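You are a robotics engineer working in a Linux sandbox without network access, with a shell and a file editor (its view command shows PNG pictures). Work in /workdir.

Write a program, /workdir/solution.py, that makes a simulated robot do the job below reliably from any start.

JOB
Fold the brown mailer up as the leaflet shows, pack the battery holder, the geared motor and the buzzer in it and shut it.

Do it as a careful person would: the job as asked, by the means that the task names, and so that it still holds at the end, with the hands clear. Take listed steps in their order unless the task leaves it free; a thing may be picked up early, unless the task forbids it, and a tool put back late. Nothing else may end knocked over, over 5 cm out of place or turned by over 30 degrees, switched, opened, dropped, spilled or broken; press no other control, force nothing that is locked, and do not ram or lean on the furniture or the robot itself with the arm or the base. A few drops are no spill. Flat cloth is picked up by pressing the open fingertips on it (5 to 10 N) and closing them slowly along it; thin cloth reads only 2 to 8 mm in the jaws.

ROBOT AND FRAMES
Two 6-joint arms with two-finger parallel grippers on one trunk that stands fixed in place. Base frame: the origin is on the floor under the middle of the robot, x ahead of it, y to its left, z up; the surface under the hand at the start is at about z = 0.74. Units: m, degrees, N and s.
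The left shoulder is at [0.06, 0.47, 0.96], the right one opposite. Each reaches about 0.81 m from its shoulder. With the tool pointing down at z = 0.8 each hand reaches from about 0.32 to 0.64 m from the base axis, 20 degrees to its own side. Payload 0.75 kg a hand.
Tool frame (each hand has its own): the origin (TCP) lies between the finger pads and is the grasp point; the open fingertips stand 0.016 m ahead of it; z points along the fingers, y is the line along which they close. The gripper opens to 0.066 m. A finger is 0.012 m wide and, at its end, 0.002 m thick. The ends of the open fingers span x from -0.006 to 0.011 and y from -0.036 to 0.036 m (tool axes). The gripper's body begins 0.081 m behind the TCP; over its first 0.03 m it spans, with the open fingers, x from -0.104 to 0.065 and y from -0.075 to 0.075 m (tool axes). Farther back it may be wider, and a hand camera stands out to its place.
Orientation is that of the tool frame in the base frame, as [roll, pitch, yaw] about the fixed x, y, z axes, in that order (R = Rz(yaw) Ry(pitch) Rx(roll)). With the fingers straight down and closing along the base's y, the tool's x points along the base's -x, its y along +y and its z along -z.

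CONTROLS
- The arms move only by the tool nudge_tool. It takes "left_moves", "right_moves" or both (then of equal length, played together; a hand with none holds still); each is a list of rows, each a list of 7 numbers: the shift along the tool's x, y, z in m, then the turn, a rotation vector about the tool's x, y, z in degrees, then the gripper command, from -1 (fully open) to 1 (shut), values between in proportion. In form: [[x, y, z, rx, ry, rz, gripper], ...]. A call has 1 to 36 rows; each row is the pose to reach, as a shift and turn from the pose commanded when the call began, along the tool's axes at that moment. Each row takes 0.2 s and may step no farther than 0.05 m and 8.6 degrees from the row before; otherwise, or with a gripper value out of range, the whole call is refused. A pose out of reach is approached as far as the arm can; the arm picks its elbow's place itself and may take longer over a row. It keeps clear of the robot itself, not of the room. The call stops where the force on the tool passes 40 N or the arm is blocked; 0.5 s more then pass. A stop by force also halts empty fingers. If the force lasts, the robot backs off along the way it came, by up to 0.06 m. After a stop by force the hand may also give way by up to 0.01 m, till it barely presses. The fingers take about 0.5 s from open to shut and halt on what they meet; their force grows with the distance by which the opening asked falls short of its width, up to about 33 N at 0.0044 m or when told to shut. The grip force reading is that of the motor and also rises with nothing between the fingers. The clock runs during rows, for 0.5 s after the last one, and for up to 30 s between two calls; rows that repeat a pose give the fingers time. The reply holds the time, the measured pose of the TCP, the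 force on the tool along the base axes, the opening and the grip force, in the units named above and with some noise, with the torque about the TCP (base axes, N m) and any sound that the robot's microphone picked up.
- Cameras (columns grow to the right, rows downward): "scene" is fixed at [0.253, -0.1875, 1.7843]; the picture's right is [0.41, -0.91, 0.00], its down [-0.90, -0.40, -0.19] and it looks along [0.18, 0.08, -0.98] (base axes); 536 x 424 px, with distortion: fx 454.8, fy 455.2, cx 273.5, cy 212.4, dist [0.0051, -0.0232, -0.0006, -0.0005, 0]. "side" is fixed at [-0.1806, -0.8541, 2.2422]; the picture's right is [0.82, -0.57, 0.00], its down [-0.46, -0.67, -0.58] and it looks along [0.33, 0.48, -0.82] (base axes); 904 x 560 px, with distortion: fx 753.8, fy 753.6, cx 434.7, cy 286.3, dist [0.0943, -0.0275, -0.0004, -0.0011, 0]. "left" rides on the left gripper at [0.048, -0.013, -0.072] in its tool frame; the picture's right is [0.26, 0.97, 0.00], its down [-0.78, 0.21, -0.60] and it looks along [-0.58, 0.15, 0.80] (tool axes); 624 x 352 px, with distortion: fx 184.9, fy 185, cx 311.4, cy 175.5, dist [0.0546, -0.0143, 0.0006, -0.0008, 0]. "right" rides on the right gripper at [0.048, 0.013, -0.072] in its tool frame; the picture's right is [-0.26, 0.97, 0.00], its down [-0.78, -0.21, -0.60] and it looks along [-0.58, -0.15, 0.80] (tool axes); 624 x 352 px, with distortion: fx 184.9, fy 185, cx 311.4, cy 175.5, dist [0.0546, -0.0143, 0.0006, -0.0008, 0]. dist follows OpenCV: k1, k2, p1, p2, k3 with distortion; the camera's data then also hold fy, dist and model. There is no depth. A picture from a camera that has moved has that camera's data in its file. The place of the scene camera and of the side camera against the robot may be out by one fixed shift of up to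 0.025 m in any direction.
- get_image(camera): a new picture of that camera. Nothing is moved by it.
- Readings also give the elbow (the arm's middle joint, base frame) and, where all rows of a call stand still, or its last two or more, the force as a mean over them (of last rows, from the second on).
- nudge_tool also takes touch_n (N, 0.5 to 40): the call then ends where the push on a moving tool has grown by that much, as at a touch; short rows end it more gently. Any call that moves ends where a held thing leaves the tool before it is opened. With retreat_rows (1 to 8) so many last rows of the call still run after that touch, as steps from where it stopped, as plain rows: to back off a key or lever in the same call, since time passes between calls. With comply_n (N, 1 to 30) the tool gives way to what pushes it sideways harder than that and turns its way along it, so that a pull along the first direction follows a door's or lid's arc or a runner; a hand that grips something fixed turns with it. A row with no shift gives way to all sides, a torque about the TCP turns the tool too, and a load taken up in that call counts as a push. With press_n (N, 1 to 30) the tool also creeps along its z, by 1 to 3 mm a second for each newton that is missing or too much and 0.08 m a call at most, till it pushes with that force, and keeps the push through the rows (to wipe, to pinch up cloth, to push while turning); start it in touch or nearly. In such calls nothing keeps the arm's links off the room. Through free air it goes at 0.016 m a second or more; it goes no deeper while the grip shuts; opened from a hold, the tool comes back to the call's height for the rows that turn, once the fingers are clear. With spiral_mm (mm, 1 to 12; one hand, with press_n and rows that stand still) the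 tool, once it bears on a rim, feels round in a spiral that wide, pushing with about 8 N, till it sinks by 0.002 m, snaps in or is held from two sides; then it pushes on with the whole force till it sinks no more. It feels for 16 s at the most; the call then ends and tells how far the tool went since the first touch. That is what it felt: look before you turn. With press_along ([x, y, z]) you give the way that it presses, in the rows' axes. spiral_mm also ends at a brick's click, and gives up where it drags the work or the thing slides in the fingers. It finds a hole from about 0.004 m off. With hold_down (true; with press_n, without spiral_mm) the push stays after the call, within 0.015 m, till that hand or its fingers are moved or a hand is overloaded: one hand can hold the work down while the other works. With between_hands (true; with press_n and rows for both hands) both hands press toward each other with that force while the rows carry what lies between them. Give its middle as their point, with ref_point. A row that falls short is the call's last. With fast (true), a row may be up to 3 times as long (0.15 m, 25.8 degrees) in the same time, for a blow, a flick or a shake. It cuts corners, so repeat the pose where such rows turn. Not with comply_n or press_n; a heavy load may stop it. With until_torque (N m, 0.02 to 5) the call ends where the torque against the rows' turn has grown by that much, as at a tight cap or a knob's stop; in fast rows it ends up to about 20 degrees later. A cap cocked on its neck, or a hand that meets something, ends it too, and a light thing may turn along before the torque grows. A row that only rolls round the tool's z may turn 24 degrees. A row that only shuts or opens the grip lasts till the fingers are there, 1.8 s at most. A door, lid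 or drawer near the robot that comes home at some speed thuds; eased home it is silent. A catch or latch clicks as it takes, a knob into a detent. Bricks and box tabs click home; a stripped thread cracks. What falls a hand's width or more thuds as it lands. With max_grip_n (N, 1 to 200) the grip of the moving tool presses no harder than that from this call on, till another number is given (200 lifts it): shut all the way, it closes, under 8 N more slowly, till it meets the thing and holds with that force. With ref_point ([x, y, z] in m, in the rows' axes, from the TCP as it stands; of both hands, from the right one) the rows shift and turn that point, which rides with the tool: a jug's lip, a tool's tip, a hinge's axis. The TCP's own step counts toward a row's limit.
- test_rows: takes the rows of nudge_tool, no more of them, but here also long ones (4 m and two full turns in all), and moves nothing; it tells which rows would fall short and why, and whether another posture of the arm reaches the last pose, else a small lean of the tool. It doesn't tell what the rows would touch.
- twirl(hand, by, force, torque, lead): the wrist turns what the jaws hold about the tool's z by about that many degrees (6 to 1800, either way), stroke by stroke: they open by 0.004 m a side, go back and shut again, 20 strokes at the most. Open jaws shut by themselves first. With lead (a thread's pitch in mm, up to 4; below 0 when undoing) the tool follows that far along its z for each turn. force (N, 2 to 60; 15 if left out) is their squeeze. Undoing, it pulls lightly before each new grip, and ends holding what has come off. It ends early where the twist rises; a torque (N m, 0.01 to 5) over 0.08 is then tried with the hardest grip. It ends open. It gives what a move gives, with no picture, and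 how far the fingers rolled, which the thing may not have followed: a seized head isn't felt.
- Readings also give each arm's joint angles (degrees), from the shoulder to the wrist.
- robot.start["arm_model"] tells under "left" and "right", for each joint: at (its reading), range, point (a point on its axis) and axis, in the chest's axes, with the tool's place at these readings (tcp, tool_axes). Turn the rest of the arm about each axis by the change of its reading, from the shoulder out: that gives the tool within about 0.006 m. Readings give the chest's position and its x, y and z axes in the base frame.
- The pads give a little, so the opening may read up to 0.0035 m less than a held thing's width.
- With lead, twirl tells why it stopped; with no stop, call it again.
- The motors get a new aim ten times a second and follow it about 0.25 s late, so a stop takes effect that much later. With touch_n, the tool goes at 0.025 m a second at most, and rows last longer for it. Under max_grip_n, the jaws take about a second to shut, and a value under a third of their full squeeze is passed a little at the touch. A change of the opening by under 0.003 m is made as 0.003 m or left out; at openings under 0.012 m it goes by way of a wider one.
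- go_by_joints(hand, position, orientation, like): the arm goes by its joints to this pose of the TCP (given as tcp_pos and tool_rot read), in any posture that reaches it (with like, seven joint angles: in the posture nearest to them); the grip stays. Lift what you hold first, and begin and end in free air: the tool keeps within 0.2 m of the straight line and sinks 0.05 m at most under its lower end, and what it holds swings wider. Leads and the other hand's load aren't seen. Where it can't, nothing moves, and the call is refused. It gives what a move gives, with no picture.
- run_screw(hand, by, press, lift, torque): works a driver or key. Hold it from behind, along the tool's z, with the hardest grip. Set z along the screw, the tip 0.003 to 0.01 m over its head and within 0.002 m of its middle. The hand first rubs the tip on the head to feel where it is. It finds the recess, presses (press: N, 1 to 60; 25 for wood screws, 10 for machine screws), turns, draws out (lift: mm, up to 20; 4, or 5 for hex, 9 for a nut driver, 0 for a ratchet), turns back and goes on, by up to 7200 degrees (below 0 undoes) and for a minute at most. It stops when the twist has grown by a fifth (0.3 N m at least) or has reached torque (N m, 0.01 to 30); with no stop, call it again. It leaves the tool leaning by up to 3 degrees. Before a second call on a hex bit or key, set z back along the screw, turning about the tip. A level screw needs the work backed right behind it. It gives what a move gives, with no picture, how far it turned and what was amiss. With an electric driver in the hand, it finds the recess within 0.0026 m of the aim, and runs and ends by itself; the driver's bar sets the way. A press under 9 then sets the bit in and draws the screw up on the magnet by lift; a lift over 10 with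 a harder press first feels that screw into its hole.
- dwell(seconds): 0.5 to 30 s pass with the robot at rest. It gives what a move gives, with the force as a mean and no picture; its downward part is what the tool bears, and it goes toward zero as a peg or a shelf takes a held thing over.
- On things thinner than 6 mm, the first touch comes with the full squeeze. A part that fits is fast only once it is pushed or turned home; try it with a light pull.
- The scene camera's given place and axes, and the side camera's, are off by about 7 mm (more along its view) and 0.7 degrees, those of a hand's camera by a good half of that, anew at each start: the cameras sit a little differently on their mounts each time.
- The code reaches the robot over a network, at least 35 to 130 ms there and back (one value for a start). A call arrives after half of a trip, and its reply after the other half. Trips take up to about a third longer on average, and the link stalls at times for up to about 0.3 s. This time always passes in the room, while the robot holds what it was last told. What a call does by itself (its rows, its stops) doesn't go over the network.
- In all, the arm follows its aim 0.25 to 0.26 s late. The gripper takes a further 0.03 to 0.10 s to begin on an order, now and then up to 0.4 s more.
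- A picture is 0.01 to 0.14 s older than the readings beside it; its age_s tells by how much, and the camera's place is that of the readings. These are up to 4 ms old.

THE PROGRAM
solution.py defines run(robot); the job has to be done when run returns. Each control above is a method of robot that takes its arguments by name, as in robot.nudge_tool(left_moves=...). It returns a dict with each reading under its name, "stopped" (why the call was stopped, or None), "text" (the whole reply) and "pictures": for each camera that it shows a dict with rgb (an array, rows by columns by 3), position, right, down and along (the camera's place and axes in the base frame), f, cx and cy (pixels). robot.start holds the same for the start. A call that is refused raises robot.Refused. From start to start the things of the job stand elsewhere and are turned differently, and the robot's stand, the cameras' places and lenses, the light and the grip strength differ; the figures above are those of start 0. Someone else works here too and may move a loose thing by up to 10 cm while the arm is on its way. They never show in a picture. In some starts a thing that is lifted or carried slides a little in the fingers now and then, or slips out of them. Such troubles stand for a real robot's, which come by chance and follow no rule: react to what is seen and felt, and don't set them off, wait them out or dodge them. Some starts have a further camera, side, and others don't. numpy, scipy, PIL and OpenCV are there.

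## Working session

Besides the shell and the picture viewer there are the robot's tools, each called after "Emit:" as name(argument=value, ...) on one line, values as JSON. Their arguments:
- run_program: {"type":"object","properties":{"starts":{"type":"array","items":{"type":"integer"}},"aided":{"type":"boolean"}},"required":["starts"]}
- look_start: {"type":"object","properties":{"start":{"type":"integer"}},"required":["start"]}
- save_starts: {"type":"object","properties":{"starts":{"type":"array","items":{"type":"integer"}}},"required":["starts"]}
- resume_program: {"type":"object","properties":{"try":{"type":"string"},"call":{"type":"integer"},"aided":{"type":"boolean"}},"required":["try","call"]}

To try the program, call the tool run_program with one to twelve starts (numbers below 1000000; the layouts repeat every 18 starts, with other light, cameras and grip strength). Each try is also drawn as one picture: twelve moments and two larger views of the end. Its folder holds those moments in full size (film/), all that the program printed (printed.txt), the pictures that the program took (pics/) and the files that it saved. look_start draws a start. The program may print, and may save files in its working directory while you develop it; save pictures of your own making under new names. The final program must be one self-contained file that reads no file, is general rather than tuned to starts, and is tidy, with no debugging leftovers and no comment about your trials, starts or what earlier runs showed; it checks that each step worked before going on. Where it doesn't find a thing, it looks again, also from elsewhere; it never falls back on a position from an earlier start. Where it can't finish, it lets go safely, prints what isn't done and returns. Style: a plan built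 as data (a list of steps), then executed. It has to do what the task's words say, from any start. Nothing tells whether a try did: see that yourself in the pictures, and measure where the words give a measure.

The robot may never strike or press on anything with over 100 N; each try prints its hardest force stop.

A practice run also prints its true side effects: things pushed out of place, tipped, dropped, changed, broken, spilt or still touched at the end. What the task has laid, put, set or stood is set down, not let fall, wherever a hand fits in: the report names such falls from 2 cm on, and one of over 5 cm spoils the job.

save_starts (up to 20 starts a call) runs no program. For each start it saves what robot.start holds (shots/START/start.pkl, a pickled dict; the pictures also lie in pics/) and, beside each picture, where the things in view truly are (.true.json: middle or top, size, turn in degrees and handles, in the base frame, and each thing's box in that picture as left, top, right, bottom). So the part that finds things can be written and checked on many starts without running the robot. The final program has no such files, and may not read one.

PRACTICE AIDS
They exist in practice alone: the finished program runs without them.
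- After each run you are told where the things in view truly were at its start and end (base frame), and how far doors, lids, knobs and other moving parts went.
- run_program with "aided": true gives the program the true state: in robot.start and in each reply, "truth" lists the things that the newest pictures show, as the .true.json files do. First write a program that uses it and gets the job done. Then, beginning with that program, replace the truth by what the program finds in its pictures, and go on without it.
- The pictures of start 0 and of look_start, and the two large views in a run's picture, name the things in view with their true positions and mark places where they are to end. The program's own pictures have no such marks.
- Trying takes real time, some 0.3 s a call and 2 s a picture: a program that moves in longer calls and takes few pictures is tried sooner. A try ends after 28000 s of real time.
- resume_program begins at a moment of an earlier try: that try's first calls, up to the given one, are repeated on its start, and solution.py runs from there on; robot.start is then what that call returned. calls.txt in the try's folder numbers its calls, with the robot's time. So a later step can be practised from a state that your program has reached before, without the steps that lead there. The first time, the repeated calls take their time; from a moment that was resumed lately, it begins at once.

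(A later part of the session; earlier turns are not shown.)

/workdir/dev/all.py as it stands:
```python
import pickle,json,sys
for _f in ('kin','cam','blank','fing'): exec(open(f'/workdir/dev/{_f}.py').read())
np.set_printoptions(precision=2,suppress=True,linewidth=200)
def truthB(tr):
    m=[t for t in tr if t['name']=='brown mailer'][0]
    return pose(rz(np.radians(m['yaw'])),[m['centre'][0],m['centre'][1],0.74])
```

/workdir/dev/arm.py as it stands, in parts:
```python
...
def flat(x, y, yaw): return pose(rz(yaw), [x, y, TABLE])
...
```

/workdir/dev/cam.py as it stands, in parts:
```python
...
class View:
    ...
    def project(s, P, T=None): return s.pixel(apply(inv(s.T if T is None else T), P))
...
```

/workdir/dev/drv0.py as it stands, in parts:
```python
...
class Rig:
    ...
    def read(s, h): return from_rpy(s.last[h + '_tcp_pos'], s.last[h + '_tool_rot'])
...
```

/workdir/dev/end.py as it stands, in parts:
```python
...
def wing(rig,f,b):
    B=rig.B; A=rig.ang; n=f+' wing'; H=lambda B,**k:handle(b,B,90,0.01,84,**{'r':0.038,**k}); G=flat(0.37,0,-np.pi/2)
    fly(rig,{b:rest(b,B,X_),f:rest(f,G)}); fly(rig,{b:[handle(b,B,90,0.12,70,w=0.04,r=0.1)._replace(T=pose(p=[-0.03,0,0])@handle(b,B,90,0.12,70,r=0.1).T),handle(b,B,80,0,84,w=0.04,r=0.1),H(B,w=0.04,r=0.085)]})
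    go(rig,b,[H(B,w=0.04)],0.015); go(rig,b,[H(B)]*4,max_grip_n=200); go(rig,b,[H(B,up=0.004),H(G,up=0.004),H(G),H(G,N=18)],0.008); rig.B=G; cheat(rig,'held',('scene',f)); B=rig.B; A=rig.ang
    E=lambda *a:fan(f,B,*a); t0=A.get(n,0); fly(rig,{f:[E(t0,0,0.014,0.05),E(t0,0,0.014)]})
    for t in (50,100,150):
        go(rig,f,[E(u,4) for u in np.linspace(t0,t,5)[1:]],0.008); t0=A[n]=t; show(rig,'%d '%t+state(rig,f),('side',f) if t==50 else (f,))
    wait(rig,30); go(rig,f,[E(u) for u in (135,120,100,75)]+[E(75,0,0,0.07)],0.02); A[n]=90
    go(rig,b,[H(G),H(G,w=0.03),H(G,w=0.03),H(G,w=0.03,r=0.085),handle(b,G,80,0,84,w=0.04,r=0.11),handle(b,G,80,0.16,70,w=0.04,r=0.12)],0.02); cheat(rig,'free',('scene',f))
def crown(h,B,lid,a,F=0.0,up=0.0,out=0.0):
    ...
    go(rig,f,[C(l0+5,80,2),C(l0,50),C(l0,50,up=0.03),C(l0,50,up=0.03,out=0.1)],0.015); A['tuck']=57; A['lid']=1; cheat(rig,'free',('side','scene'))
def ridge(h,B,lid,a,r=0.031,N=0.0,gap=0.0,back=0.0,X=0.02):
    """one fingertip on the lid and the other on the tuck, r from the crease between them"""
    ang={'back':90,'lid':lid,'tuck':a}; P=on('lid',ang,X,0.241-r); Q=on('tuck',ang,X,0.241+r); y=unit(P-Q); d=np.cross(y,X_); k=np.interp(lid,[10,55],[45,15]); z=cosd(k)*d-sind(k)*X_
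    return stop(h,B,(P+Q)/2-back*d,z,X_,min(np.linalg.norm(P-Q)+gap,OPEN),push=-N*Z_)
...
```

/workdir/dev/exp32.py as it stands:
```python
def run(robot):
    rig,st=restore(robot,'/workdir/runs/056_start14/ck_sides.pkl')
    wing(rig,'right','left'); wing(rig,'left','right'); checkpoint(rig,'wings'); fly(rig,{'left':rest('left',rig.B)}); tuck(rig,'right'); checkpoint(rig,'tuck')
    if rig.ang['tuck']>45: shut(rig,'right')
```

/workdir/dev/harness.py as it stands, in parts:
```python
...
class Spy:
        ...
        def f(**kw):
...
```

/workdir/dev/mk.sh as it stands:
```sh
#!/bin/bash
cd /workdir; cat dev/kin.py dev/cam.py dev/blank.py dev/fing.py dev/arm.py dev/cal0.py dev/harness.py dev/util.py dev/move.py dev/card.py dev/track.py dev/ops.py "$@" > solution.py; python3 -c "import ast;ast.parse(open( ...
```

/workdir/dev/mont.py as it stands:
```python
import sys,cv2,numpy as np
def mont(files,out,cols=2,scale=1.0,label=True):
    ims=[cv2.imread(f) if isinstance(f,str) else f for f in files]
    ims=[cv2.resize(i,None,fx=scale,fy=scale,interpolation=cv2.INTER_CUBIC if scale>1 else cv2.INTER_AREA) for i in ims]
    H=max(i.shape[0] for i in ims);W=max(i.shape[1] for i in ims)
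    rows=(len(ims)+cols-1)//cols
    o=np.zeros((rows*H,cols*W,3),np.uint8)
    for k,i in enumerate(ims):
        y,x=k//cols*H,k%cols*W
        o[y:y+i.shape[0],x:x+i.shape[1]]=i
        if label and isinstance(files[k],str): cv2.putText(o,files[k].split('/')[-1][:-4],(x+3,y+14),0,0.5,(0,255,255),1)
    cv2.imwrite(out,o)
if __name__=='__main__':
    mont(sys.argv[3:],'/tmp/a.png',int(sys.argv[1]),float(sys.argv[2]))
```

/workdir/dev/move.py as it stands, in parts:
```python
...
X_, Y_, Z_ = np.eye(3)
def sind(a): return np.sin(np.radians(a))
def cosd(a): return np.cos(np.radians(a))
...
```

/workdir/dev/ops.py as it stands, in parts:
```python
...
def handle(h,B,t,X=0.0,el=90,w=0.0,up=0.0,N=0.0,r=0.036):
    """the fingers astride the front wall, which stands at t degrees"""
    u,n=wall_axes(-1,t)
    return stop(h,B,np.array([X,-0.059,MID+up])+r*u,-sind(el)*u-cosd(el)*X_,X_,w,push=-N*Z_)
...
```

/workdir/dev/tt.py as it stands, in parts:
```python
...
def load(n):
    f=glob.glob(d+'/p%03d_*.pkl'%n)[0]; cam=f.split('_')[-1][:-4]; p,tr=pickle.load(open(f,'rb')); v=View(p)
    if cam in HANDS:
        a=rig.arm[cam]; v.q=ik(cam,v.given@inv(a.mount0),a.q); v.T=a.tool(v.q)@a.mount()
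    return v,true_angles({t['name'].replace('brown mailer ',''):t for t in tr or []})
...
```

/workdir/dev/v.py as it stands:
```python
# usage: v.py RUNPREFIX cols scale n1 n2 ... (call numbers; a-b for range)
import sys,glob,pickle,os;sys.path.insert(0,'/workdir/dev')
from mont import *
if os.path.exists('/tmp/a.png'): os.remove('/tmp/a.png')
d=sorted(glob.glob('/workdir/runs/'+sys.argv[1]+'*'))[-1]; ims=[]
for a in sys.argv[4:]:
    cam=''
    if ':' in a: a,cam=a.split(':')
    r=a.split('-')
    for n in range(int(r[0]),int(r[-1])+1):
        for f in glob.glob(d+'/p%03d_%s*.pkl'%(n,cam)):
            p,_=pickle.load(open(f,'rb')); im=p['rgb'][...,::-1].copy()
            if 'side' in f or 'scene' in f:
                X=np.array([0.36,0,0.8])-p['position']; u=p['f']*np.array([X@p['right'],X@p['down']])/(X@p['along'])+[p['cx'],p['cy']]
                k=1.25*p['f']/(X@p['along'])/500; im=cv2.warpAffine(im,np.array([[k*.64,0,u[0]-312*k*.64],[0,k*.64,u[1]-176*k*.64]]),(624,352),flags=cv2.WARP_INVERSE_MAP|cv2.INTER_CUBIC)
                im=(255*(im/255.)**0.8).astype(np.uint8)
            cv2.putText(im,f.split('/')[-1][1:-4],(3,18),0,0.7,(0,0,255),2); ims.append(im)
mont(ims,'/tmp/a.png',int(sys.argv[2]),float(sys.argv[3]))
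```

```bash
cd /workdir; python3 - <<'EOF'
s=open('/workdir/dev/end.py').read()
s=s.replace("z=cosd(45)*d-sind(45)*X_","k=np.interp(lid,[10,55],[45,15]); z=cosd(k)*d-sind(k)*X_")
s=s.replace("handle(b,B,90,0.0,84,","handle(b,B,90,0.01,84,").replace("handle(b,G,75,0,84,w=0.04,r=0.1),handle(b,G,75,0.16,70,w=0.04,r=0.1)","handle(b,G,80,0,84,w=0.04,r=0.11),handle(b,G,80,0.16,70,w=0.04,r=0.12)").replace("G=flat(0.36,0,","G=flat(0.37,0,")
open('/workdir/dev/end.py','w').write(s)
EOF
dev/mk.sh dev/steps.py dev/end.py dev/exp32.py; python3 dev/dry.py | grep -v "tip" | tr -s ' \n' ' '
```

```text
 239 q5=12 [243] held [245] 50 [246] 100 247 r.fin+:RW -4@1.0 r.root+:lid 2@1.0 [247] 150 [250] free [255] held [257] 50 [258] 100 259 l.fin-:LW -4@1.0 l.root-:lid 2@1.0 [259] 150 [262] free 265 r.root-:tuck -1@0.5 [265] on 266 r.root-:tuck -1@0.4 [266] 45 267 r.root-:tuck -0@0.1 [267] 80 268 r.root-:tuck -6@1.0 r.root-:RW -3@1.0 [268] 112 269 r.root-:tuck 2@0.1 [269] free Traceback (most recent call last):
  File "/workdir/dev/dry.py", line 55, in <module>
    try: G['run'](Fake())
         ~~~~~~~~^^^^^^^^
  File "<string>", line 803, in run
  File "<string>", line 791, in shut
  File "<string>", line 470, in fly
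  File "<string>", line 467, in both
  File "<string>", line 449, in rows_for
  File "<string>", line 444, in line
sol.Trouble: the right hand cannot reach its aim [ 30.6  70.5  18.6  68.1  97.6 -27.3]
```

```bash
cd /workdir; sed -i 's/back=0.0,X=0.02)/back=0.0,X=0.04)/; s/k=np.interp(lid,\[10,55\],\[45,15\])/k=np.interp(lid+a\/2,[30,66,113],[58,45,15])/' dev/end.py; dev/mk.sh dev/steps.py dev/end.py dev/exp32.py; python3 dev/dry.py | sed -n '/269\] free/,$p' | tr -s ' \n' ' '
```

```text
[269] free 271 r.fin-:lid -3@1.0 r.fin+:tuck -4@1.0 272 r.fin-:lid -4@0.4 r.fin+:tuck -5@0.1 [272] gripped 0.0354 [273] 35 [274] 55 [275] 70 276 r.tip-:lid -3@0.2 [276] let go 278 r.tip+:lid -3@1.0 [278] home 280 r.tip+:lid -3@0.2 [281] end 
```

Emit:
resume_program(try="056_start14", call=238, aided=true)

```text
start 14: the program ran to its end; ended at 854 s after 82 calls; force stops 0; side effects: none; picture: runs/057_start14/film.png
truly, at the start (base frame, m): brown mailer middle [0.309, -0.025, 0.741], turned -104.0 degrees; battery holder middle [0.396, 0.338, 0.749], turned 33.0 degrees; brown mailer inside top [0.313, -0.026, 0.743], turned -104.0 degrees; geared motor middle [0.352, -0.459, 0.749], turned 122.0 degrees; buzzer middle [0.489, -0.262, 0.748], turned 80.0 degrees; brown mailer left outer wall middle [0.341, 0.104, 0.741], turned to -0.0 degrees (shut 90.0, open 0.0); brown mailer left back ear middle [0.428, 0.071, 0.741], turned to 0.0 degrees (shut 90.0, open 0.0); brown mailer left wall top middle [0.35, 0.14, 0.741], turned to 0.0 degrees (shut 90.0, open 0.0); brown mailer left front ear middle [0.25, 0.115, 0.741], turned to -0.0 degrees (shut 90.0, open 0.0); brown mailer right back ear middle [0.368, -0.165, 0.741], turned to 0.0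 degrees (shut 90.0, open 0.0); brown mailer back wall middle [0.399, -0.047, 0.741], turned to -0.0 degrees (shut 90.0, open 0.0); brown mailer left inner wall middle [0.359, 0.176, 0.741], turned to 0.0 degrees (shut 90.0, open 0.0); brown mailer right lid wing middle [0.461, -0.179, 0.741], turned to 0.0 degrees (shut 90.0, open 0.0); brown mailer right inner wall middle [0.259, -0.225, 0.741], turned to 0.0 degrees (shut 90.0, open 0.0); brown mailer front wall middle [0.219, -0.002, 0.741], turned to 0.0 degrees (shut 90.0, open 0.0); brown mailer right wall top middle [0.268, -0.189, 0.741], turned to 0.0 degrees (shut 90.0, open 0.0)
truly, at the end (base frame, m): brown mailer middle [0.389, -0.001, 0.741], turned -89.0 degrees; battery holder middle [0.421, 0.413, 0.749], turned 35.0 degrees; geared motor middle [0.352, -0.459, 0.749], turned 122.0 degrees; buzzer middle [0.489, -0.262, 0.748], turned 80.0 degrees; brown mailer lid middle [0.39, -0.001, 0.807], turned to 91.2 degrees (shut 90.0, open 0.0); brown mailer front wall middle [0.33, -0.002, 0.775], turned to 89.3 degrees (shut 90.0, open 0.0); brown mailer tuck flap middle [0.333, -0.002, 0.774], turned to 88.4 degrees (shut 90.0, open 0.0); brown mailer left wall top middle [0.388, 0.094, 0.81], turned to 81.9 degrees (shut 90.0, open 0.0); brown mailer right wall top middle [0.391, -0.096, 0.81], turned to 79.6 degrees (shut 90.0, open 0.0); brown mailer left lid wing middle [0.389, 0.085, 0.782], turned to 90.9 degrees (shut 90.0, open 0.0); brown mailer right lid wing middle [0.392, -0.088, 0.782], turned to 91.5 degrees (shut 90.0, open 0.0); brown mailer right front ear middle [0.358, -0.097, 0.774], turned to 89.5 degrees (shut 90.0, open 0.0); brown mailer left inner wall middle [0.388, 0.09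, 0.777], turned to 97.4 degrees (shut 90.0, open 0.0); brown mailer right inner wall middle [0.391, -0.093, 0.777], turned to 99.7 degrees (shut 90.0, open 0.0); brown mailer back wall middle [0.448, 0.0, 0.776], turned to 91.1 degrees (shut 90.0, open 0.0); brown mailer left outer wall middle [0.388, 0.097, 0.776], turned to 89.6 degrees (shut 90.0, open 0.0)
truly, parts that move: brown mailer left outer wall turns from 90 (shut) to 0 (open) degrees: -0 at the start, -0 to 90.4 on the way, 89.6 at the end; brown mailer left back ear turns from 90 (shut) to 0 (open) degrees: 0 at the start, 0 to 92.7 on the way, 89.5 at the end; brown mailer left wall top turns from 90 (shut) to 0 (open) degrees: 0 at the start, 0 to 98.9 on the way, 81.9 at the end; brown mailer left front ear turns from 90 (shut) to 0 (open) degrees: -0 at the start, -0 to 95.2 on the way, 89.5 at the end; brown mailer right back ear turns from 90 (shut) to 0 (open) degrees: 0 at the start, 0 to 98.4 on the way, 89.5 at the end; brown mailer back wall turns from 90 (shut) to 0 (open) degrees: -0 at the start, -0 to 91.2 on the way, 91.1 at the end; brown mailer left inner wall turns from 90 (shut) to 0 (open) degrees: 0 at the start, 0 to 103.6 on the way, 97.4 at the end; brown mailer right lid wing turns from 90 (shut) to 0 (open) degrees: 0 at the start, -1.4 to 152.9 on the way, 91.5 at the end
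[245] held: M[0.377, 0.001, 0.742] -90.0 t0 Bk=89 F=90 LBE=90 LFE=90 LIW=98 LOW=90 LWT=82 RFE=90 RIW=100 ROW=90 RWT=80
[249] 50 [116.7  12.2 117. ] F[-1.2  1.3  3.2]: M[0.377, 0.001, 0.744] -90.0 t2 Bk=91 F=91 lid=4 RLW=59
[251] 100 [ 80.1  12.9 126.4] F[1.4 3.4 0.4]: M[0.377, 0.001, 0.742] -90.0 t0 F=90 lid=0 RLW=103
[253] 150 [ 52.9  43.2 129.3] F[ 0.5  0.1 -0.9]: M[0.377, 0.001, 0.741] -90.0 t0 Bk=88 lid=-4 RLW=153 tuck=13
[258] free: M[0.379, -0.003, 0.741] -90.0 t0 lid=-1 RLW=92
[265] held: M[0.377, 0.0, 0.742] -90.0 t0 Bk=89 RBE=90
[269] 50 [117.9  14.6 117.2] F[-1.7 -2.   2. ]: M[0.377, 0.0, 0.744] -90.0 t2 Bk=91 F=91 LLW=53
[271] 100 [ 79.9  13.7 127.7] F[-1.2 -0.3  0.3]: M[0.377, 0.0, 0.742] -90.0 t0 F=90 LLW=102 lid=0
[273] 150 [ 53.5  42.7 129.9] F[ 4.1 -4.3 -2.5]: M[0.377, 0.0, 0.741] -90.0 t0 LLW=152 lid=-4
[278] free: M[0.377, 0.002, 0.741] -90.0 t0 LLW=91
CHECKPOINT wings call 278
[282] on [ 32.   44.6 245.5] F[ 2.6  2.3 -5.5]: M[0.377, 0.002, 0.742] -90.0 t0 Bk=89 lid=-0
[285] 45 [ 30.5  -1.3 230. ] F[  3.2   2.9 -11.3]:  lid=8 tuck=37
[288] 80 [ 30.9 -17.2 189.5] F[ 1.   0.3 -3.4]: M[0.389, 0.003, 0.741] -88.0 t0 lid=10 tuck=74
[291] 112 [ 30.1  -9.1 157.2] F[-1.2 -2.8 -3.1]:  Bk=91 lid=8 tuck=112
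[294] free: M[0.389, 0.004, 0.741] -88.0 t0 lid=1 tuck=57
CHECKPOINT tuck call 294
[299] gripped 0.0360 [ 39.7  31.2 162.8] F[  3.1   3.7 -10. ]:  lid=11 tuck=116
[302] 35 [ 39.8  -5.9 139.7] F[ 2.4  3.5 -8.5]: M[0.388, 0.003, 0.741] -88.0 t0 lid=33 tuck=117
[305] 55 [ 40.2 -26.8 109.8] F[ 0.7  0.3 -3.2]: M[0.389, 0.003, 0.741] -88.0 t0 lid=56 tuck=115
[308] 70 [ 40.9 -34.4  85.6] F[ 0.6  0.3 -2.1]: M[0.392, 0.001, 0.741] -88.0 t0 lid=72 tuck=112
CHECKPOINT in call 308
[311] let go: M[0.391, 0.0, 0.741] -89.0 t0 lid=69 tuck=104
[315] home [ -0.7 -41.   69. ] F[  1.8   3.8 -17.6]: M[0.389, -0.002, 0.741] -89.0 t0 lid=91 tuck=88
[320] end: M[0.389, -0.001, 0.741] -89.0 t0
```

```bash
cd /workdir; python3 dev/v.py 057 2 0.7 293:side 294:scene 319 320; cat dev/track.py; cat dev/lay.py
```

```text
NAMES = list(PANELS); HINGES = NAMES[1:]
def lineage(name): return [name] + lineage(PANELS[name][0]) if name != 'base' else []
CARRIES = np.array([[j in lineage(n) for j in HINGES] for n in NAMES])
def card_marks(step=0.005):
    """points along the panels' outlines and dark lines: panel, place in the flat blank, normal, and the crease that a line marks"""
    out = []
    def add(name, a, b, line):
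        n = int(np.linalg.norm(b - a) / step); t = unit(b - a)
        out.extend((NAMES.index(name), *(a + (b - a) * (k + 0.5) / n), t[1], -t[0], line) for k in range(n))
    for name, (parent, at, axis, outline) in PANELS.items():
        for a, b in zip(outline, np.roll(outline, -1, 0)): add(name, a, b, -1)
        if parent and 'top' not in name and 'inner' not in name:
            ends = outline[np.abs(np.cross(np.c_[outline, 0 * outline[:, 0] + MID] - at, axis)[:, 2]) < 1e-4]; a, b = ends[0], ends[-1]
            add(name, a + (b - a) * (0.36 if 'outer' in name else 0.06), b + (a - b) * (0.36 if 'outer' in name else 0.06), NAMES.index(name))
    for x in (-0.0905, 0.0905):
        for y in (-0.041, 0.021): add('base', np.array([x, y]), np.array([x, y + 0.0201]), 0)
    out = np.array(out); tab = (np.abs(out[:, 1]) > 0.239) & (np.abs(out[:, 2]) > 0.018); out = out[~tab]
    return out[:, 0].astype(int), out[:, 1:3], out[:, 3:5], out[:, 5].astype(int)
MARKS = card_marks()
LABEL = np.full((700, 700), -1, np.int16)
for i, name in enumerate(NAMES): cv2.fillPoly(LABEL, [np.round((PANELS[name][3] * 1e3 + 350) * 8).astype(np.int32)], i, shift=3)
def cast(F, eye, D):
    """the nearest panel along each ray, and how many ray lengths away it is"""
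    first = np.full(len(D), -1); near = np.full(len(D), np.inf)
    for i, T in enumerate(F):
        o = (eye - T[:3, 3]) @ T[:3, :3]; d = D @ T[:3, :3]; t = (MID - o[2]) / (d[:, 2] + 1e-12)
        k = np.clip(np.round((o[:2] + t[:, None] * d[:, :2]) * 1e3 + 350), 0, 699).astype(int)
        hit = (LABEL[k[:, 1], k[:, 0]] == i) & (t > 0) & (t < near); first[hit] = i; near[hit] = t[hit]
    return first, near
def placed(B, angles): return np.array([B @ T for T in frames(angles).values()])
def moved(F, panel, p): return np.einsum('nij,nj->ni', F[panel, :3, :3], p) + F[panel, :3, 3]
def find_card(v, T, F, angles, reach):
    """seeks each visible mark of the card near its expected pixel; T is the camera's pose"""
    if not hasattr(v, 'feat'): v.feat = brownness(v.rgb)
    br, lum = v.feat; panel, p, normal, line = MARKS; eye = T[:3, 3]; zero = 0 * p[:, 0]
    e = np.einsum('nji,nj->ni', F[panel, :3, :3], eye - F[panel, :3, 3]) - np.c_[p, zero + MID]
    far = ((e[:, :2] * normal).sum(1) > 0) & (line < 0)
    p = np.c_[p, np.where((e[:, 2] > 0) != far, 2 * MID, 0)]; P = moved(F, panel, p); X = apply(inv(T), P); uv = v.pixel(X)
    flat_line = np.array([abs(angles.get(n, 0)) < 12 for n in NAMES] + [True])[line] & ((line < 0) | (e[:, 2] > 0))
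    ok = flat_line & (X[:, 2] > 0.02) & (np.hypot(X[:, 0], X[:, 1]) < 2.0 * X[:, 2]) & (uv > 4).all(1) & (uv < [v.w - 5, v.h - 5]).all(1)
    ok &= np.abs(e[:, 2]) > 0.1 * np.linalg.norm(e, axis=1)
    if not ok.any(): return None
    panel, p, normal, line, P, uv = (a[ok] for a in (panel, p, normal, line, P, uv)); zero = 0 * p[:, 0]
    t = v.project(moved(F, panel, p + 0.001 * np.c_[-normal[:, 1], normal[:, 0], zero]), T) - uv; t /= np.linalg.norm(t, axis=1)[:, None] + 1e-9
    n = np.c_[t[:, 1], -t[:, 0]]; mm = (n * (v.project(moved(F, panel, p + 0.001 * np.c_[normal, zero]), T) - uv)).sum(1); n *= np.sign(mm)[:, None]
    scale = v.f[0] * 0.001 / np.linalg.norm(P - eye, axis=1); off = (2.5 + 2.5 * scale)[:, None] * n
    (inside, _), (outside, depth) = (cast(F, eye, v.rays(uv + k * off) @ T[:3, :3].T) for k in (-1, 1))
    bent = np.abs((F[panel, :3, 2] * F[outside, :3, 2]).sum(1)) < 0.9
    is_line, is_rim = (line >= 0) & (outside >= 0) & ~bent, (line < 0) & (outside < 0)
    is_step = (line < 0) & (outside >= 0) & bent & (depth > apply(inv(T), P)[:, 2] + 0.012)
    reach = max(reach * np.median(scale), 2.0); ss = np.arange(-round(reach), round(reach) + 0.01, 0.5); N, Tn = n[:, None], t[:, None]; G = uv[:, None] + ss[None, :, None] * N
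    floor = 0.3 * np.percentile(lum, 85); brown = 0.55 * np.percentile(br, 97)
    L = lambda G: (sample(lum, G) + sample(lum, G + 2 * Tn) + sample(lum, G - 2 * Tn)) / 3
    rim = np.where(np.minimum(sample(lum, G - 3.5 * N), sample(lum, G + 3.5 * N)) > floor, sample(br, G - 1.5 * N) - sample(br, G + 1.5 * N), -1) / 0.05
    W = np.clip(4 * np.abs(mm), 2.5, 12)[:, None, None] * N
    la, lb, lc = L(G - W), L(G + W), (L(G) + L(G + 0.2 * W) + L(G - 0.2 * W)) / 3
    on_card = (np.minimum(la, lb) > floor) & (np.minimum(sample(br, G - W), sample(br, G + W)) > brown)
    ridge = np.where(on_card & (np.abs(la - lb) < 0.2 * la) & (np.abs(mm) > 0.35)[:, None], 1 - 2 * lc / (la + lb + 1), -1) / 0.035
    step = np.where(on_card, np.abs(np.log((L(G - 1.5 * N) + 1) / (L(G + 1.5 * N) + 1))), -1) / 0.08
    score = np.where(is_line[:, None], ridge, np.where(is_rim[:, None], rim, step))
    d, height = peak(np.where(np.isfinite(score), score, -1), ss, reach)
    seen = (inside == panel) & (is_line | is_rim | is_step); ok = seen & (height > 1)
    lit = seen & (sample(lum, (uv - off)[None])[0] > floor) & (sample(lum, (uv + off)[None])[0] > floor)
    return dict(panel=panel[ok], p=p[ok], n=n[ok], uv=(uv + d[:, None] * n)[ok], sigma=np.hypot(0.5, np.where(is_step, 1.2, 0.3) * scale)[ok], reach=reach, expected=np.bincount(panel[lit], minlength=len(NAMES)))
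def fit_card(views, B, angles, loose=None, reaches=(14, 9, 6, 4, 3), place=(0.01, 0.04), shake=(0.0007, 0.005)):
    """fits the box's place and its crease angles to the pictures; loose gives the spread, in degrees, of the uncertain creases"""
    a0 = np.array([angles.get(j, 0.0) for j in HINGES]); H = len(HINGES)
    sigma = np.r_[place[0], place[0], place[1], np.radians([(loose or {}).get(j, 1.5 if abs(angles.get(j, 0)) > 3 else 0.3) for j in HINGES]), np.tile(np.repeat(shake, 3), len(views))]
    x = np.zeros(len(sigma)); W = 1 / sigma ** 2
    def state(x):
        Bx = B @ pose(rz(x[2]), [x[0], x[1], 0]); ax = dict(zip(HINGES, a0 + np.degrees(x[3:3 + H])))
        return Bx, ax, placed(Bx, ax), [B @ exp6(d) @ inv(B) @ v.T for v, d in zip(views, x[3 + H:].reshape(-1, 6))]
    for reach in reaches:
        Bx, ax, F, cams = state(x); found = [find_card(v, T, F, ax, reach) for v, T in zip(views, cams)]
        for it in range(3):
            Bx, ax, F, cams = state(x); info = np.zeros((len(x), len(x))); grad = np.zeros(len(x)); good = np.zeros(len(NAMES), int); expected = 0 * good
            axes = np.array([F[i + 1, :3, :3] @ PANELS[j][2] for i, j in enumerate(HINGES)]); pins = np.array([apply(F[i + 1], PANELS[j][1]) for i, j in enumerate(HINGES)])
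            for k, (v, T, f) in enumerate(zip(views, cams, found)):
                if f is None: continue
                P = moved(F, f['panel'], f['p']); miss = lambda P: ((v.project(P, T) - f['uv']) * f['n']).sum(1); r = miss(P)
                g = np.stack([(miss(P + e) - r) / 1e-5 for e in 1e-5 * np.eye(3)], 1); J = np.zeros((len(P), len(x)))
                J[:, :2] = g @ B[:3, :2]; J[:, 2] = np.cross(P - Bx[:3, 3], g)[:, 2]
                J[:, 3:3 + H] = (np.cross(P[:, None] - pins, g[:, None]) * axes).sum(2) * CARRIES[f['panel']]
                J[:, 3 + H + 6 * k:9 + H + 6 * k] = -np.c_[g @ B[:3, :3], np.cross(P - B[:3, 3], g) @ B[:3, :3]]
                s = np.maximum(f['sigma'], f['reach'] / 5); w = 1 / (1 + (r / s) ** 2) / s ** 2 / 3
                info += J.T @ (J * w[:, None]); grad += J.T @ (w * r)
                good += np.bincount(f['panel'][np.abs(r) < 2.2 * f['sigma']], minlength=len(NAMES)); expected += f['expected']
            x = x - np.linalg.solve(info + np.diag(W), grad + W * x)
    Bx, ax, F, cams = state(x); spread = np.sqrt(np.diag(np.linalg.inv(info + np.diag(W))))
    return dict(B=Bx, angles=ax, cams=cams, found=found, good=dict(zip(NAMES, good)), expected=dict(zip(NAMES, expected)), shift=x[:3], place=spread[:3], spread=dict(zip(HINGES, np.degrees(spread[3:]))), info=info)
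import sys,pickle,json;sys.path.insert(0,'/workdir/dev')
exec(open('/workdir/dev/all.py').read())
from mont import mont
ims=[]
xs=np.arange(0.55,-0.55,-0.0035); ys=np.arange(0.9,0.08,-0.0035)
for s in range(18):
    st=pickle.load(open('/workdir/shots/%d/start.pkl'%s,'rb')); v=View(st['pictures']['scene'])
    Y,X=np.meshgrid(xs,ys); uv=v.project(np.stack([X,Y,np.full_like(X,0.74)],-1)).astype(np.float32)
    im=cv2.remap(v.rgb,uv[...,0],uv[...,1],cv2.INTER_LINEAR)[...,::-1].copy()
    O=np.r_[HALF_OUTLINE,(HALF_OUTLINE*[-1,1])[::-1]]
    P=np.c_[0.34+O[:,1],-O[:,0]]
    cv2.polylines(im,[np.c_[(0.55-P[:,1])/0.0035,(0.9-P[:,0])/0.0035].round().astype(np.int32)],True,(0,0,255),1)
    cv2.putText(im,str(s),(3,18),0,0.7,(0,0,255),2); ims.append(im)
import os
if os.path.exists('/tmp/a.png'): os.remove('/tmp/a.png')
mont(ims,'/tmp/a.png',5,1.0)
```

View /tmp/a.png

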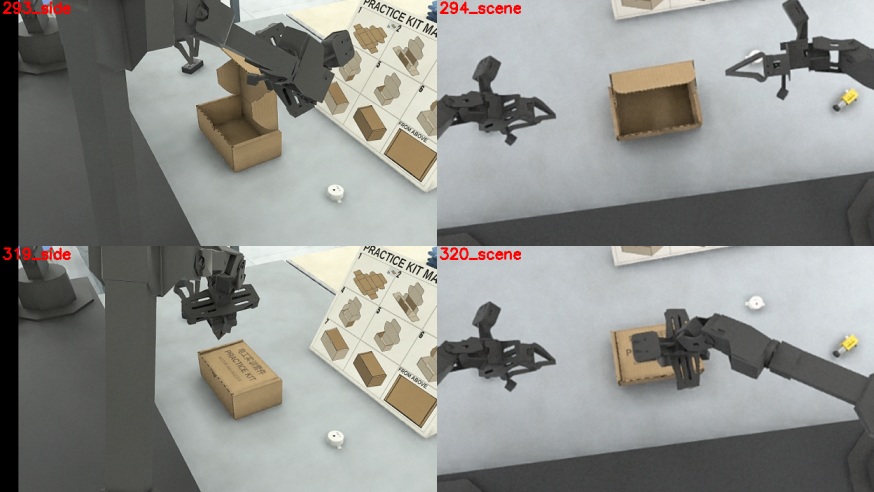

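```bash
cd /workdir; cat dev/all.py; sed -i 's/P=np.c_\[0.34+O\[:,1\],-O\[:,0\]\]/P=np.c_[0.35+O[:,0],-0.06+O[:,1]]/; s/0.55,-0.55,-0.0035/0.7,-0.7,-0.004/; s/0.9,0.08,-0.0035/0.9,0.02,-0.004/; s/(0.55-P\[:,1\])\/0.0035,(0.9-P\[:,0\])\/0.0035/(0.7-P[:,1])\/0.004,(0.9-P[:,0])\/0.004/' dev/lay.py; python3 dev/lay.py
```

```text
import pickle,json,sys
for _f in ('kin','cam','blank','fing'): exec(open(f'/workdir/dev/{_f}.py').read())
np.set_printoptions(precision=2,suppress=True,linewidth=200)
def truthB(tr):
    m=[t for t in tr if t['name']=='brown mailer'][0]
    return pose(rz(np.radians(m['yaw'])),[m['centre'][0],m['centre'][1],0.74])
```

View /tmp/a.png

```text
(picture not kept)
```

```bash
cd /workdir
python3 - <<'EOF'
exec(open('/workdir/dev/all.py').read())
rows=[[],[],[]]
for s in range(18):
    st=pickle.load(open('shots/%d/start.pkl'%s,'rb')); v=View(st['pictures']['scene']); T=json.load(open('shots/%d/pics/000_scene.true.json'%s))['things']
    if s==0: print([t['name'] for t in T if 'mailer' not in t['name']]); print([t for t in T if 'mailer' not in t['name']])
    print(s,v.T[:3,3],v.w,v.h,v.f[0],'side' in st['pictures'],end=' | ')
    for k,n in enumerate(('battery holder','geared motor','buzzer')):
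        t=[t for t in T if t['name']==n]; im=np.zeros((96,96,3),np.uint8)
        if t:
            b=t[0]['box']; c=((b[0]+b[2])/2,(b[1]+b[3])/2); im=cv2.resize(cv2.getRectSubPix(v.rgb,(48,48),c),None,fx=2,fy=2,interpolation=cv2.INTER_CUBIC)[...,::-1]
        rows[k].append(im)
cv2.imwrite('/tmp/a.png',np.vstack([np.hstack(r) for r in rows]))
EOF
```

```text
['battery holder', 'geared motor', 'buzzer']
[{'name': 'battery holder', 'centre': [0.364, 0.275, 0.749], 'size': [0.068, 0.034, 0.018], 'yaw': 40.0, 'tilt': 0, 'foot_top_z': [0.74, 0.758], 'box': [106, 157, 129, 189]}, {'name': 'geared motor', 'centre': [0.429, -0.391, 0.749], 'size': [0.065, 0.034, 0.019], 'yaw': -167.0, 'tilt': 0, 'foot_top_z': [0.74, 0.759], 'box': [385, 249, 401, 278]}, {'name': 'buzzer', 'centre': [0.492, -0.462, 0.748], 'size': [0.048, 0.033, 0.017], 'yaw': -21.0, 'tilt': 0, 'foot_top_z': [0.74, 0.757], 'box': [422, 242, 439, 259]}]
0 [ 0.25 -0.19  1.78] 536 424 454.8 True | 1 [0.23 0.   1.71] 536 424 397.4 True | 2 [ 0.19 -0.26  1.76] 536 424 381.4 True | Traceback (most recent call last):
  File "<stdin>", line 10, in <module>
KeyError: 'box'
```

View /tmp/a.png

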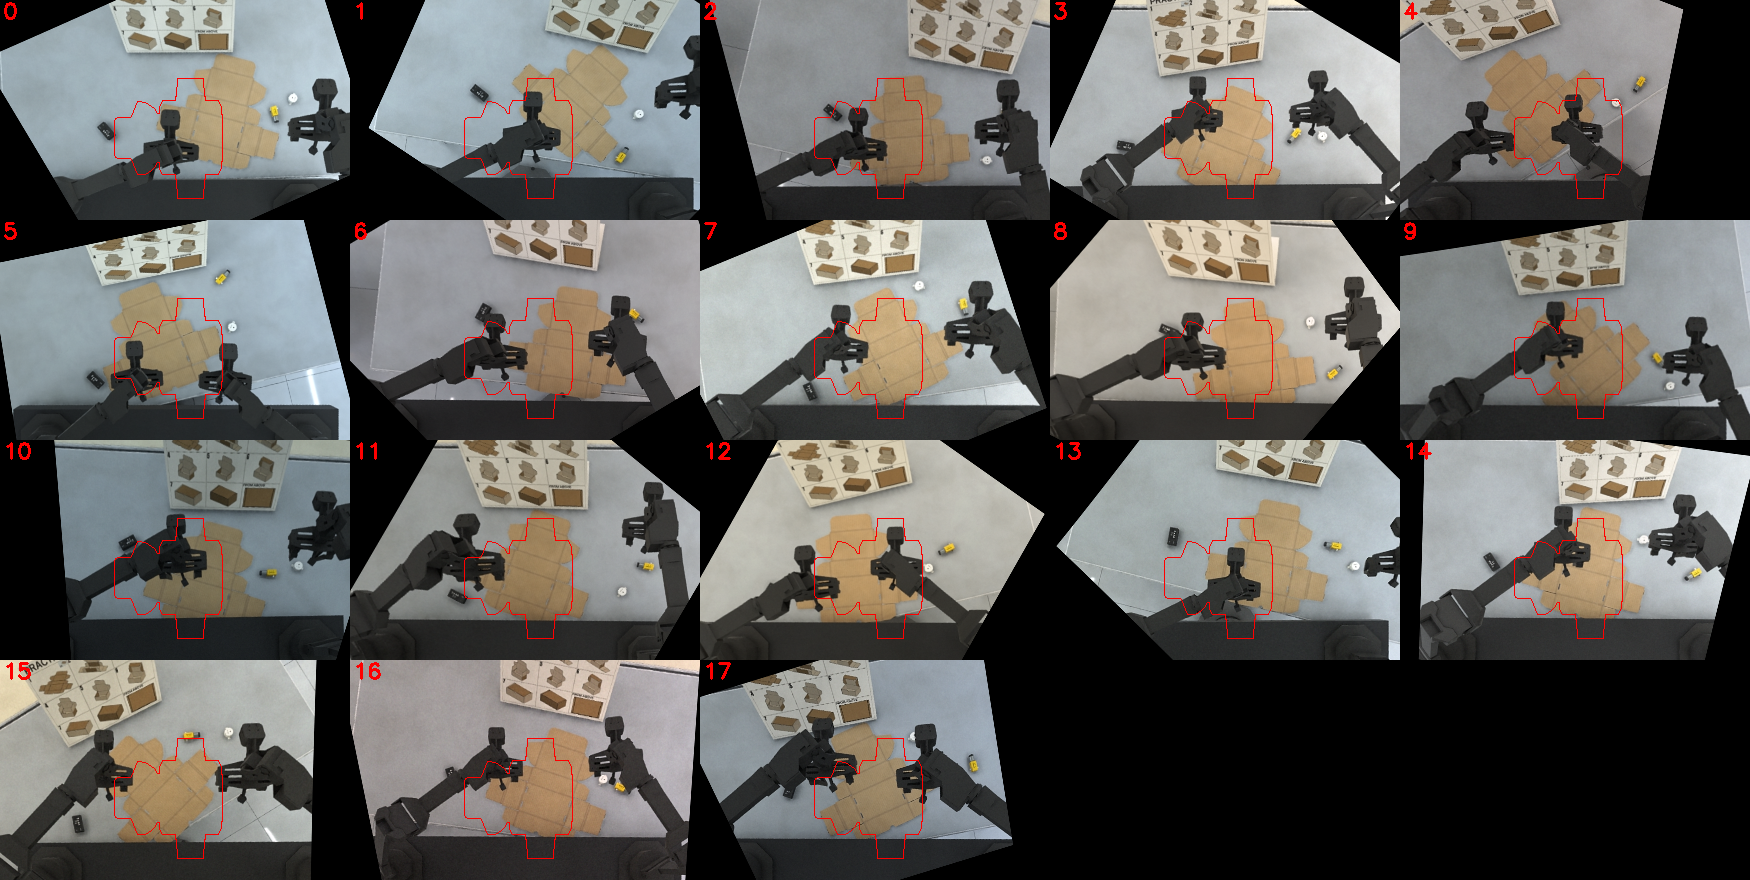

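Emit:
save_starts(starts=[18,19,20,21,22,23,24,25,26,27,28,29,30,31,32,33,34,35])

```text
shots/18: start.pkl, pics/000_scene.true.json, pics/000_right.true.json, pics/000_left.true.json, pics/000_side.true.json
shots/19: start.pkl, pics/000_scene.true.json, pics/000_right.true.json, pics/000_left.true.json, pics/000_side.true.json
shots/20: start.pkl, pics/000_scene.true.json, pics/000_right.true.json, pics/000_left.true.json, pics/000_side.true.json
shots/21: start.pkl, pics/000_scene.true.json, pics/000_right.true.json, pics/000_left.true.json, pics/000_side.true.json
shots/22: start.pkl, pics/000_scene.true.json, pics/000_right.true.json, pics/000_left.true.json, pics/000_side.true.json
shots/23: start.pkl, pics/000_scene.true.json, pics/000_right.true.json, pics/000_left.true.json, pics/000_side.true.json
shots/24: start.pkl, pics/000_scene.true.json, pics/000_right.true.json, pics/000_left.true.json, pics/000_side.true.json
shots/25: start.pkl, pics/000_scene.true.json, pics/000_right.true.json, pics/000_left.true.json, pics/000_side.true.json
shots/26: start.pkl, pics/000_scene.true.json, pics/000_right.true.json, pics/000_left.true.json, pics/000_side.true.json
shots/27: start.pkl, pics/000_scene.true.json, pics/000_right.true.json, pics/000_left.true.json, pics/000_side.true.json
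shots/28: start.pkl, pics/000_scene.true.json, pics/000_right.true.json, pics/000_left.true.json, pics/000_side.true.json
shots/29: start.pkl, pics/000_scene.true.json, pics/000_right.true.json, pics/000_left.true.json, pics/000_side.true.json
shots/30: start.pkl, pics/000_scene.true.json, pics/000_right.true.json, pics/000_left.true.json, pics/000_side.true.json
shots/31: start.pkl, pics/000_scene.true.json, pics/000_right.true.json, pics/000_left.true.json, pics/000_side.true.json
shots/32: start.pkl, pics/000_scene.true.json, pics/000_right.true.json, pics/000_left.true.json, pics/000_side.true.json
shots/33: start.pkl, pics/000_scene.true.json, pics/000_right.true.json, pics/000_left.true.json, pics/000_side.true.json
shots/34: start.pkl, pics/000_scene.true.json, pics/000_right.true.json, pics/000_left.true.json, pics/000_side.true.json
shots/35: start.pkl, pics/000_scene.true.json, pics/000_right.true.json, pics/000_left.true.json, pics/000_side.true.json
```

```bash
cd /workdir; rm /tmp/a.png; python3 - <<'EOF'
exec(open('/workdir/dev/all.py').read())
import glob
TR={}
for s in range(36):
    for f in glob.glob('shots/%d/pics/*.true.json'%s):
        for t in json.load(open(f))['things']:
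            if t['name'] in('brown mailer','battery holder','geared motor','buzzer'): TR.setdefault(s,{})[t['name']]=(t['centre'][0],t['centre'][1],t['yaw'])
pickle.dump(TR,open('shots/truth.pkl','wb'))
print(TR[0],TR[18])
rows=[[] for _ in range(6)]; cams=[]
for s in range(36):
    st=pickle.load(open('shots/%d/start.pkl'%s,'rb')); v=View(st['pictures']['scene']); cams.append([*v.T[:3,3],v.w,v.f[0],'side' in st['pictures']])
    for k,n in enumerate(('battery holder','geared motor','buzzer')):
        t=TR[s].get(n); im=np.zeros((80,80,3),np.uint8)
        if t: c=v.project(np.array([[t[0],t[1],0.75]]))[0]; im=cv2.resize(cv2.getRectSubPix(v.rgb,(50,50),tuple(c)),(80,80),interpolation=cv2.INTER_CUBIC)[...,::-1]
        rows[k+3*(s//18)].append(im)
print(np.min(cams,0),np.max(cams,0))
cv2.imwrite('/tmp/a.png',np.vstack([np.hstack(r) for r in rows]))
EOF
```

```text
{'brown mailer': (0.363, -0.165, -105.0), 'battery holder': (0.364, 0.275, 40.0), 'geared motor': (0.429, -0.391, -167.0), 'buzzer': (0.492, -0.462, -21.0)} {'brown mailer': (0.363, -0.165, -105.0), 'battery holder': (0.364, 0.275, 40.0), 'geared motor': (0.429, -0.391, -167.0), 'buzzer': (0.492, -0.462, -21.0)}
[ -0.    -0.37   1.7  536.   344.2    1.  ] [  0.51   0.18   2.12 536.   568.3    1.  ]
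```

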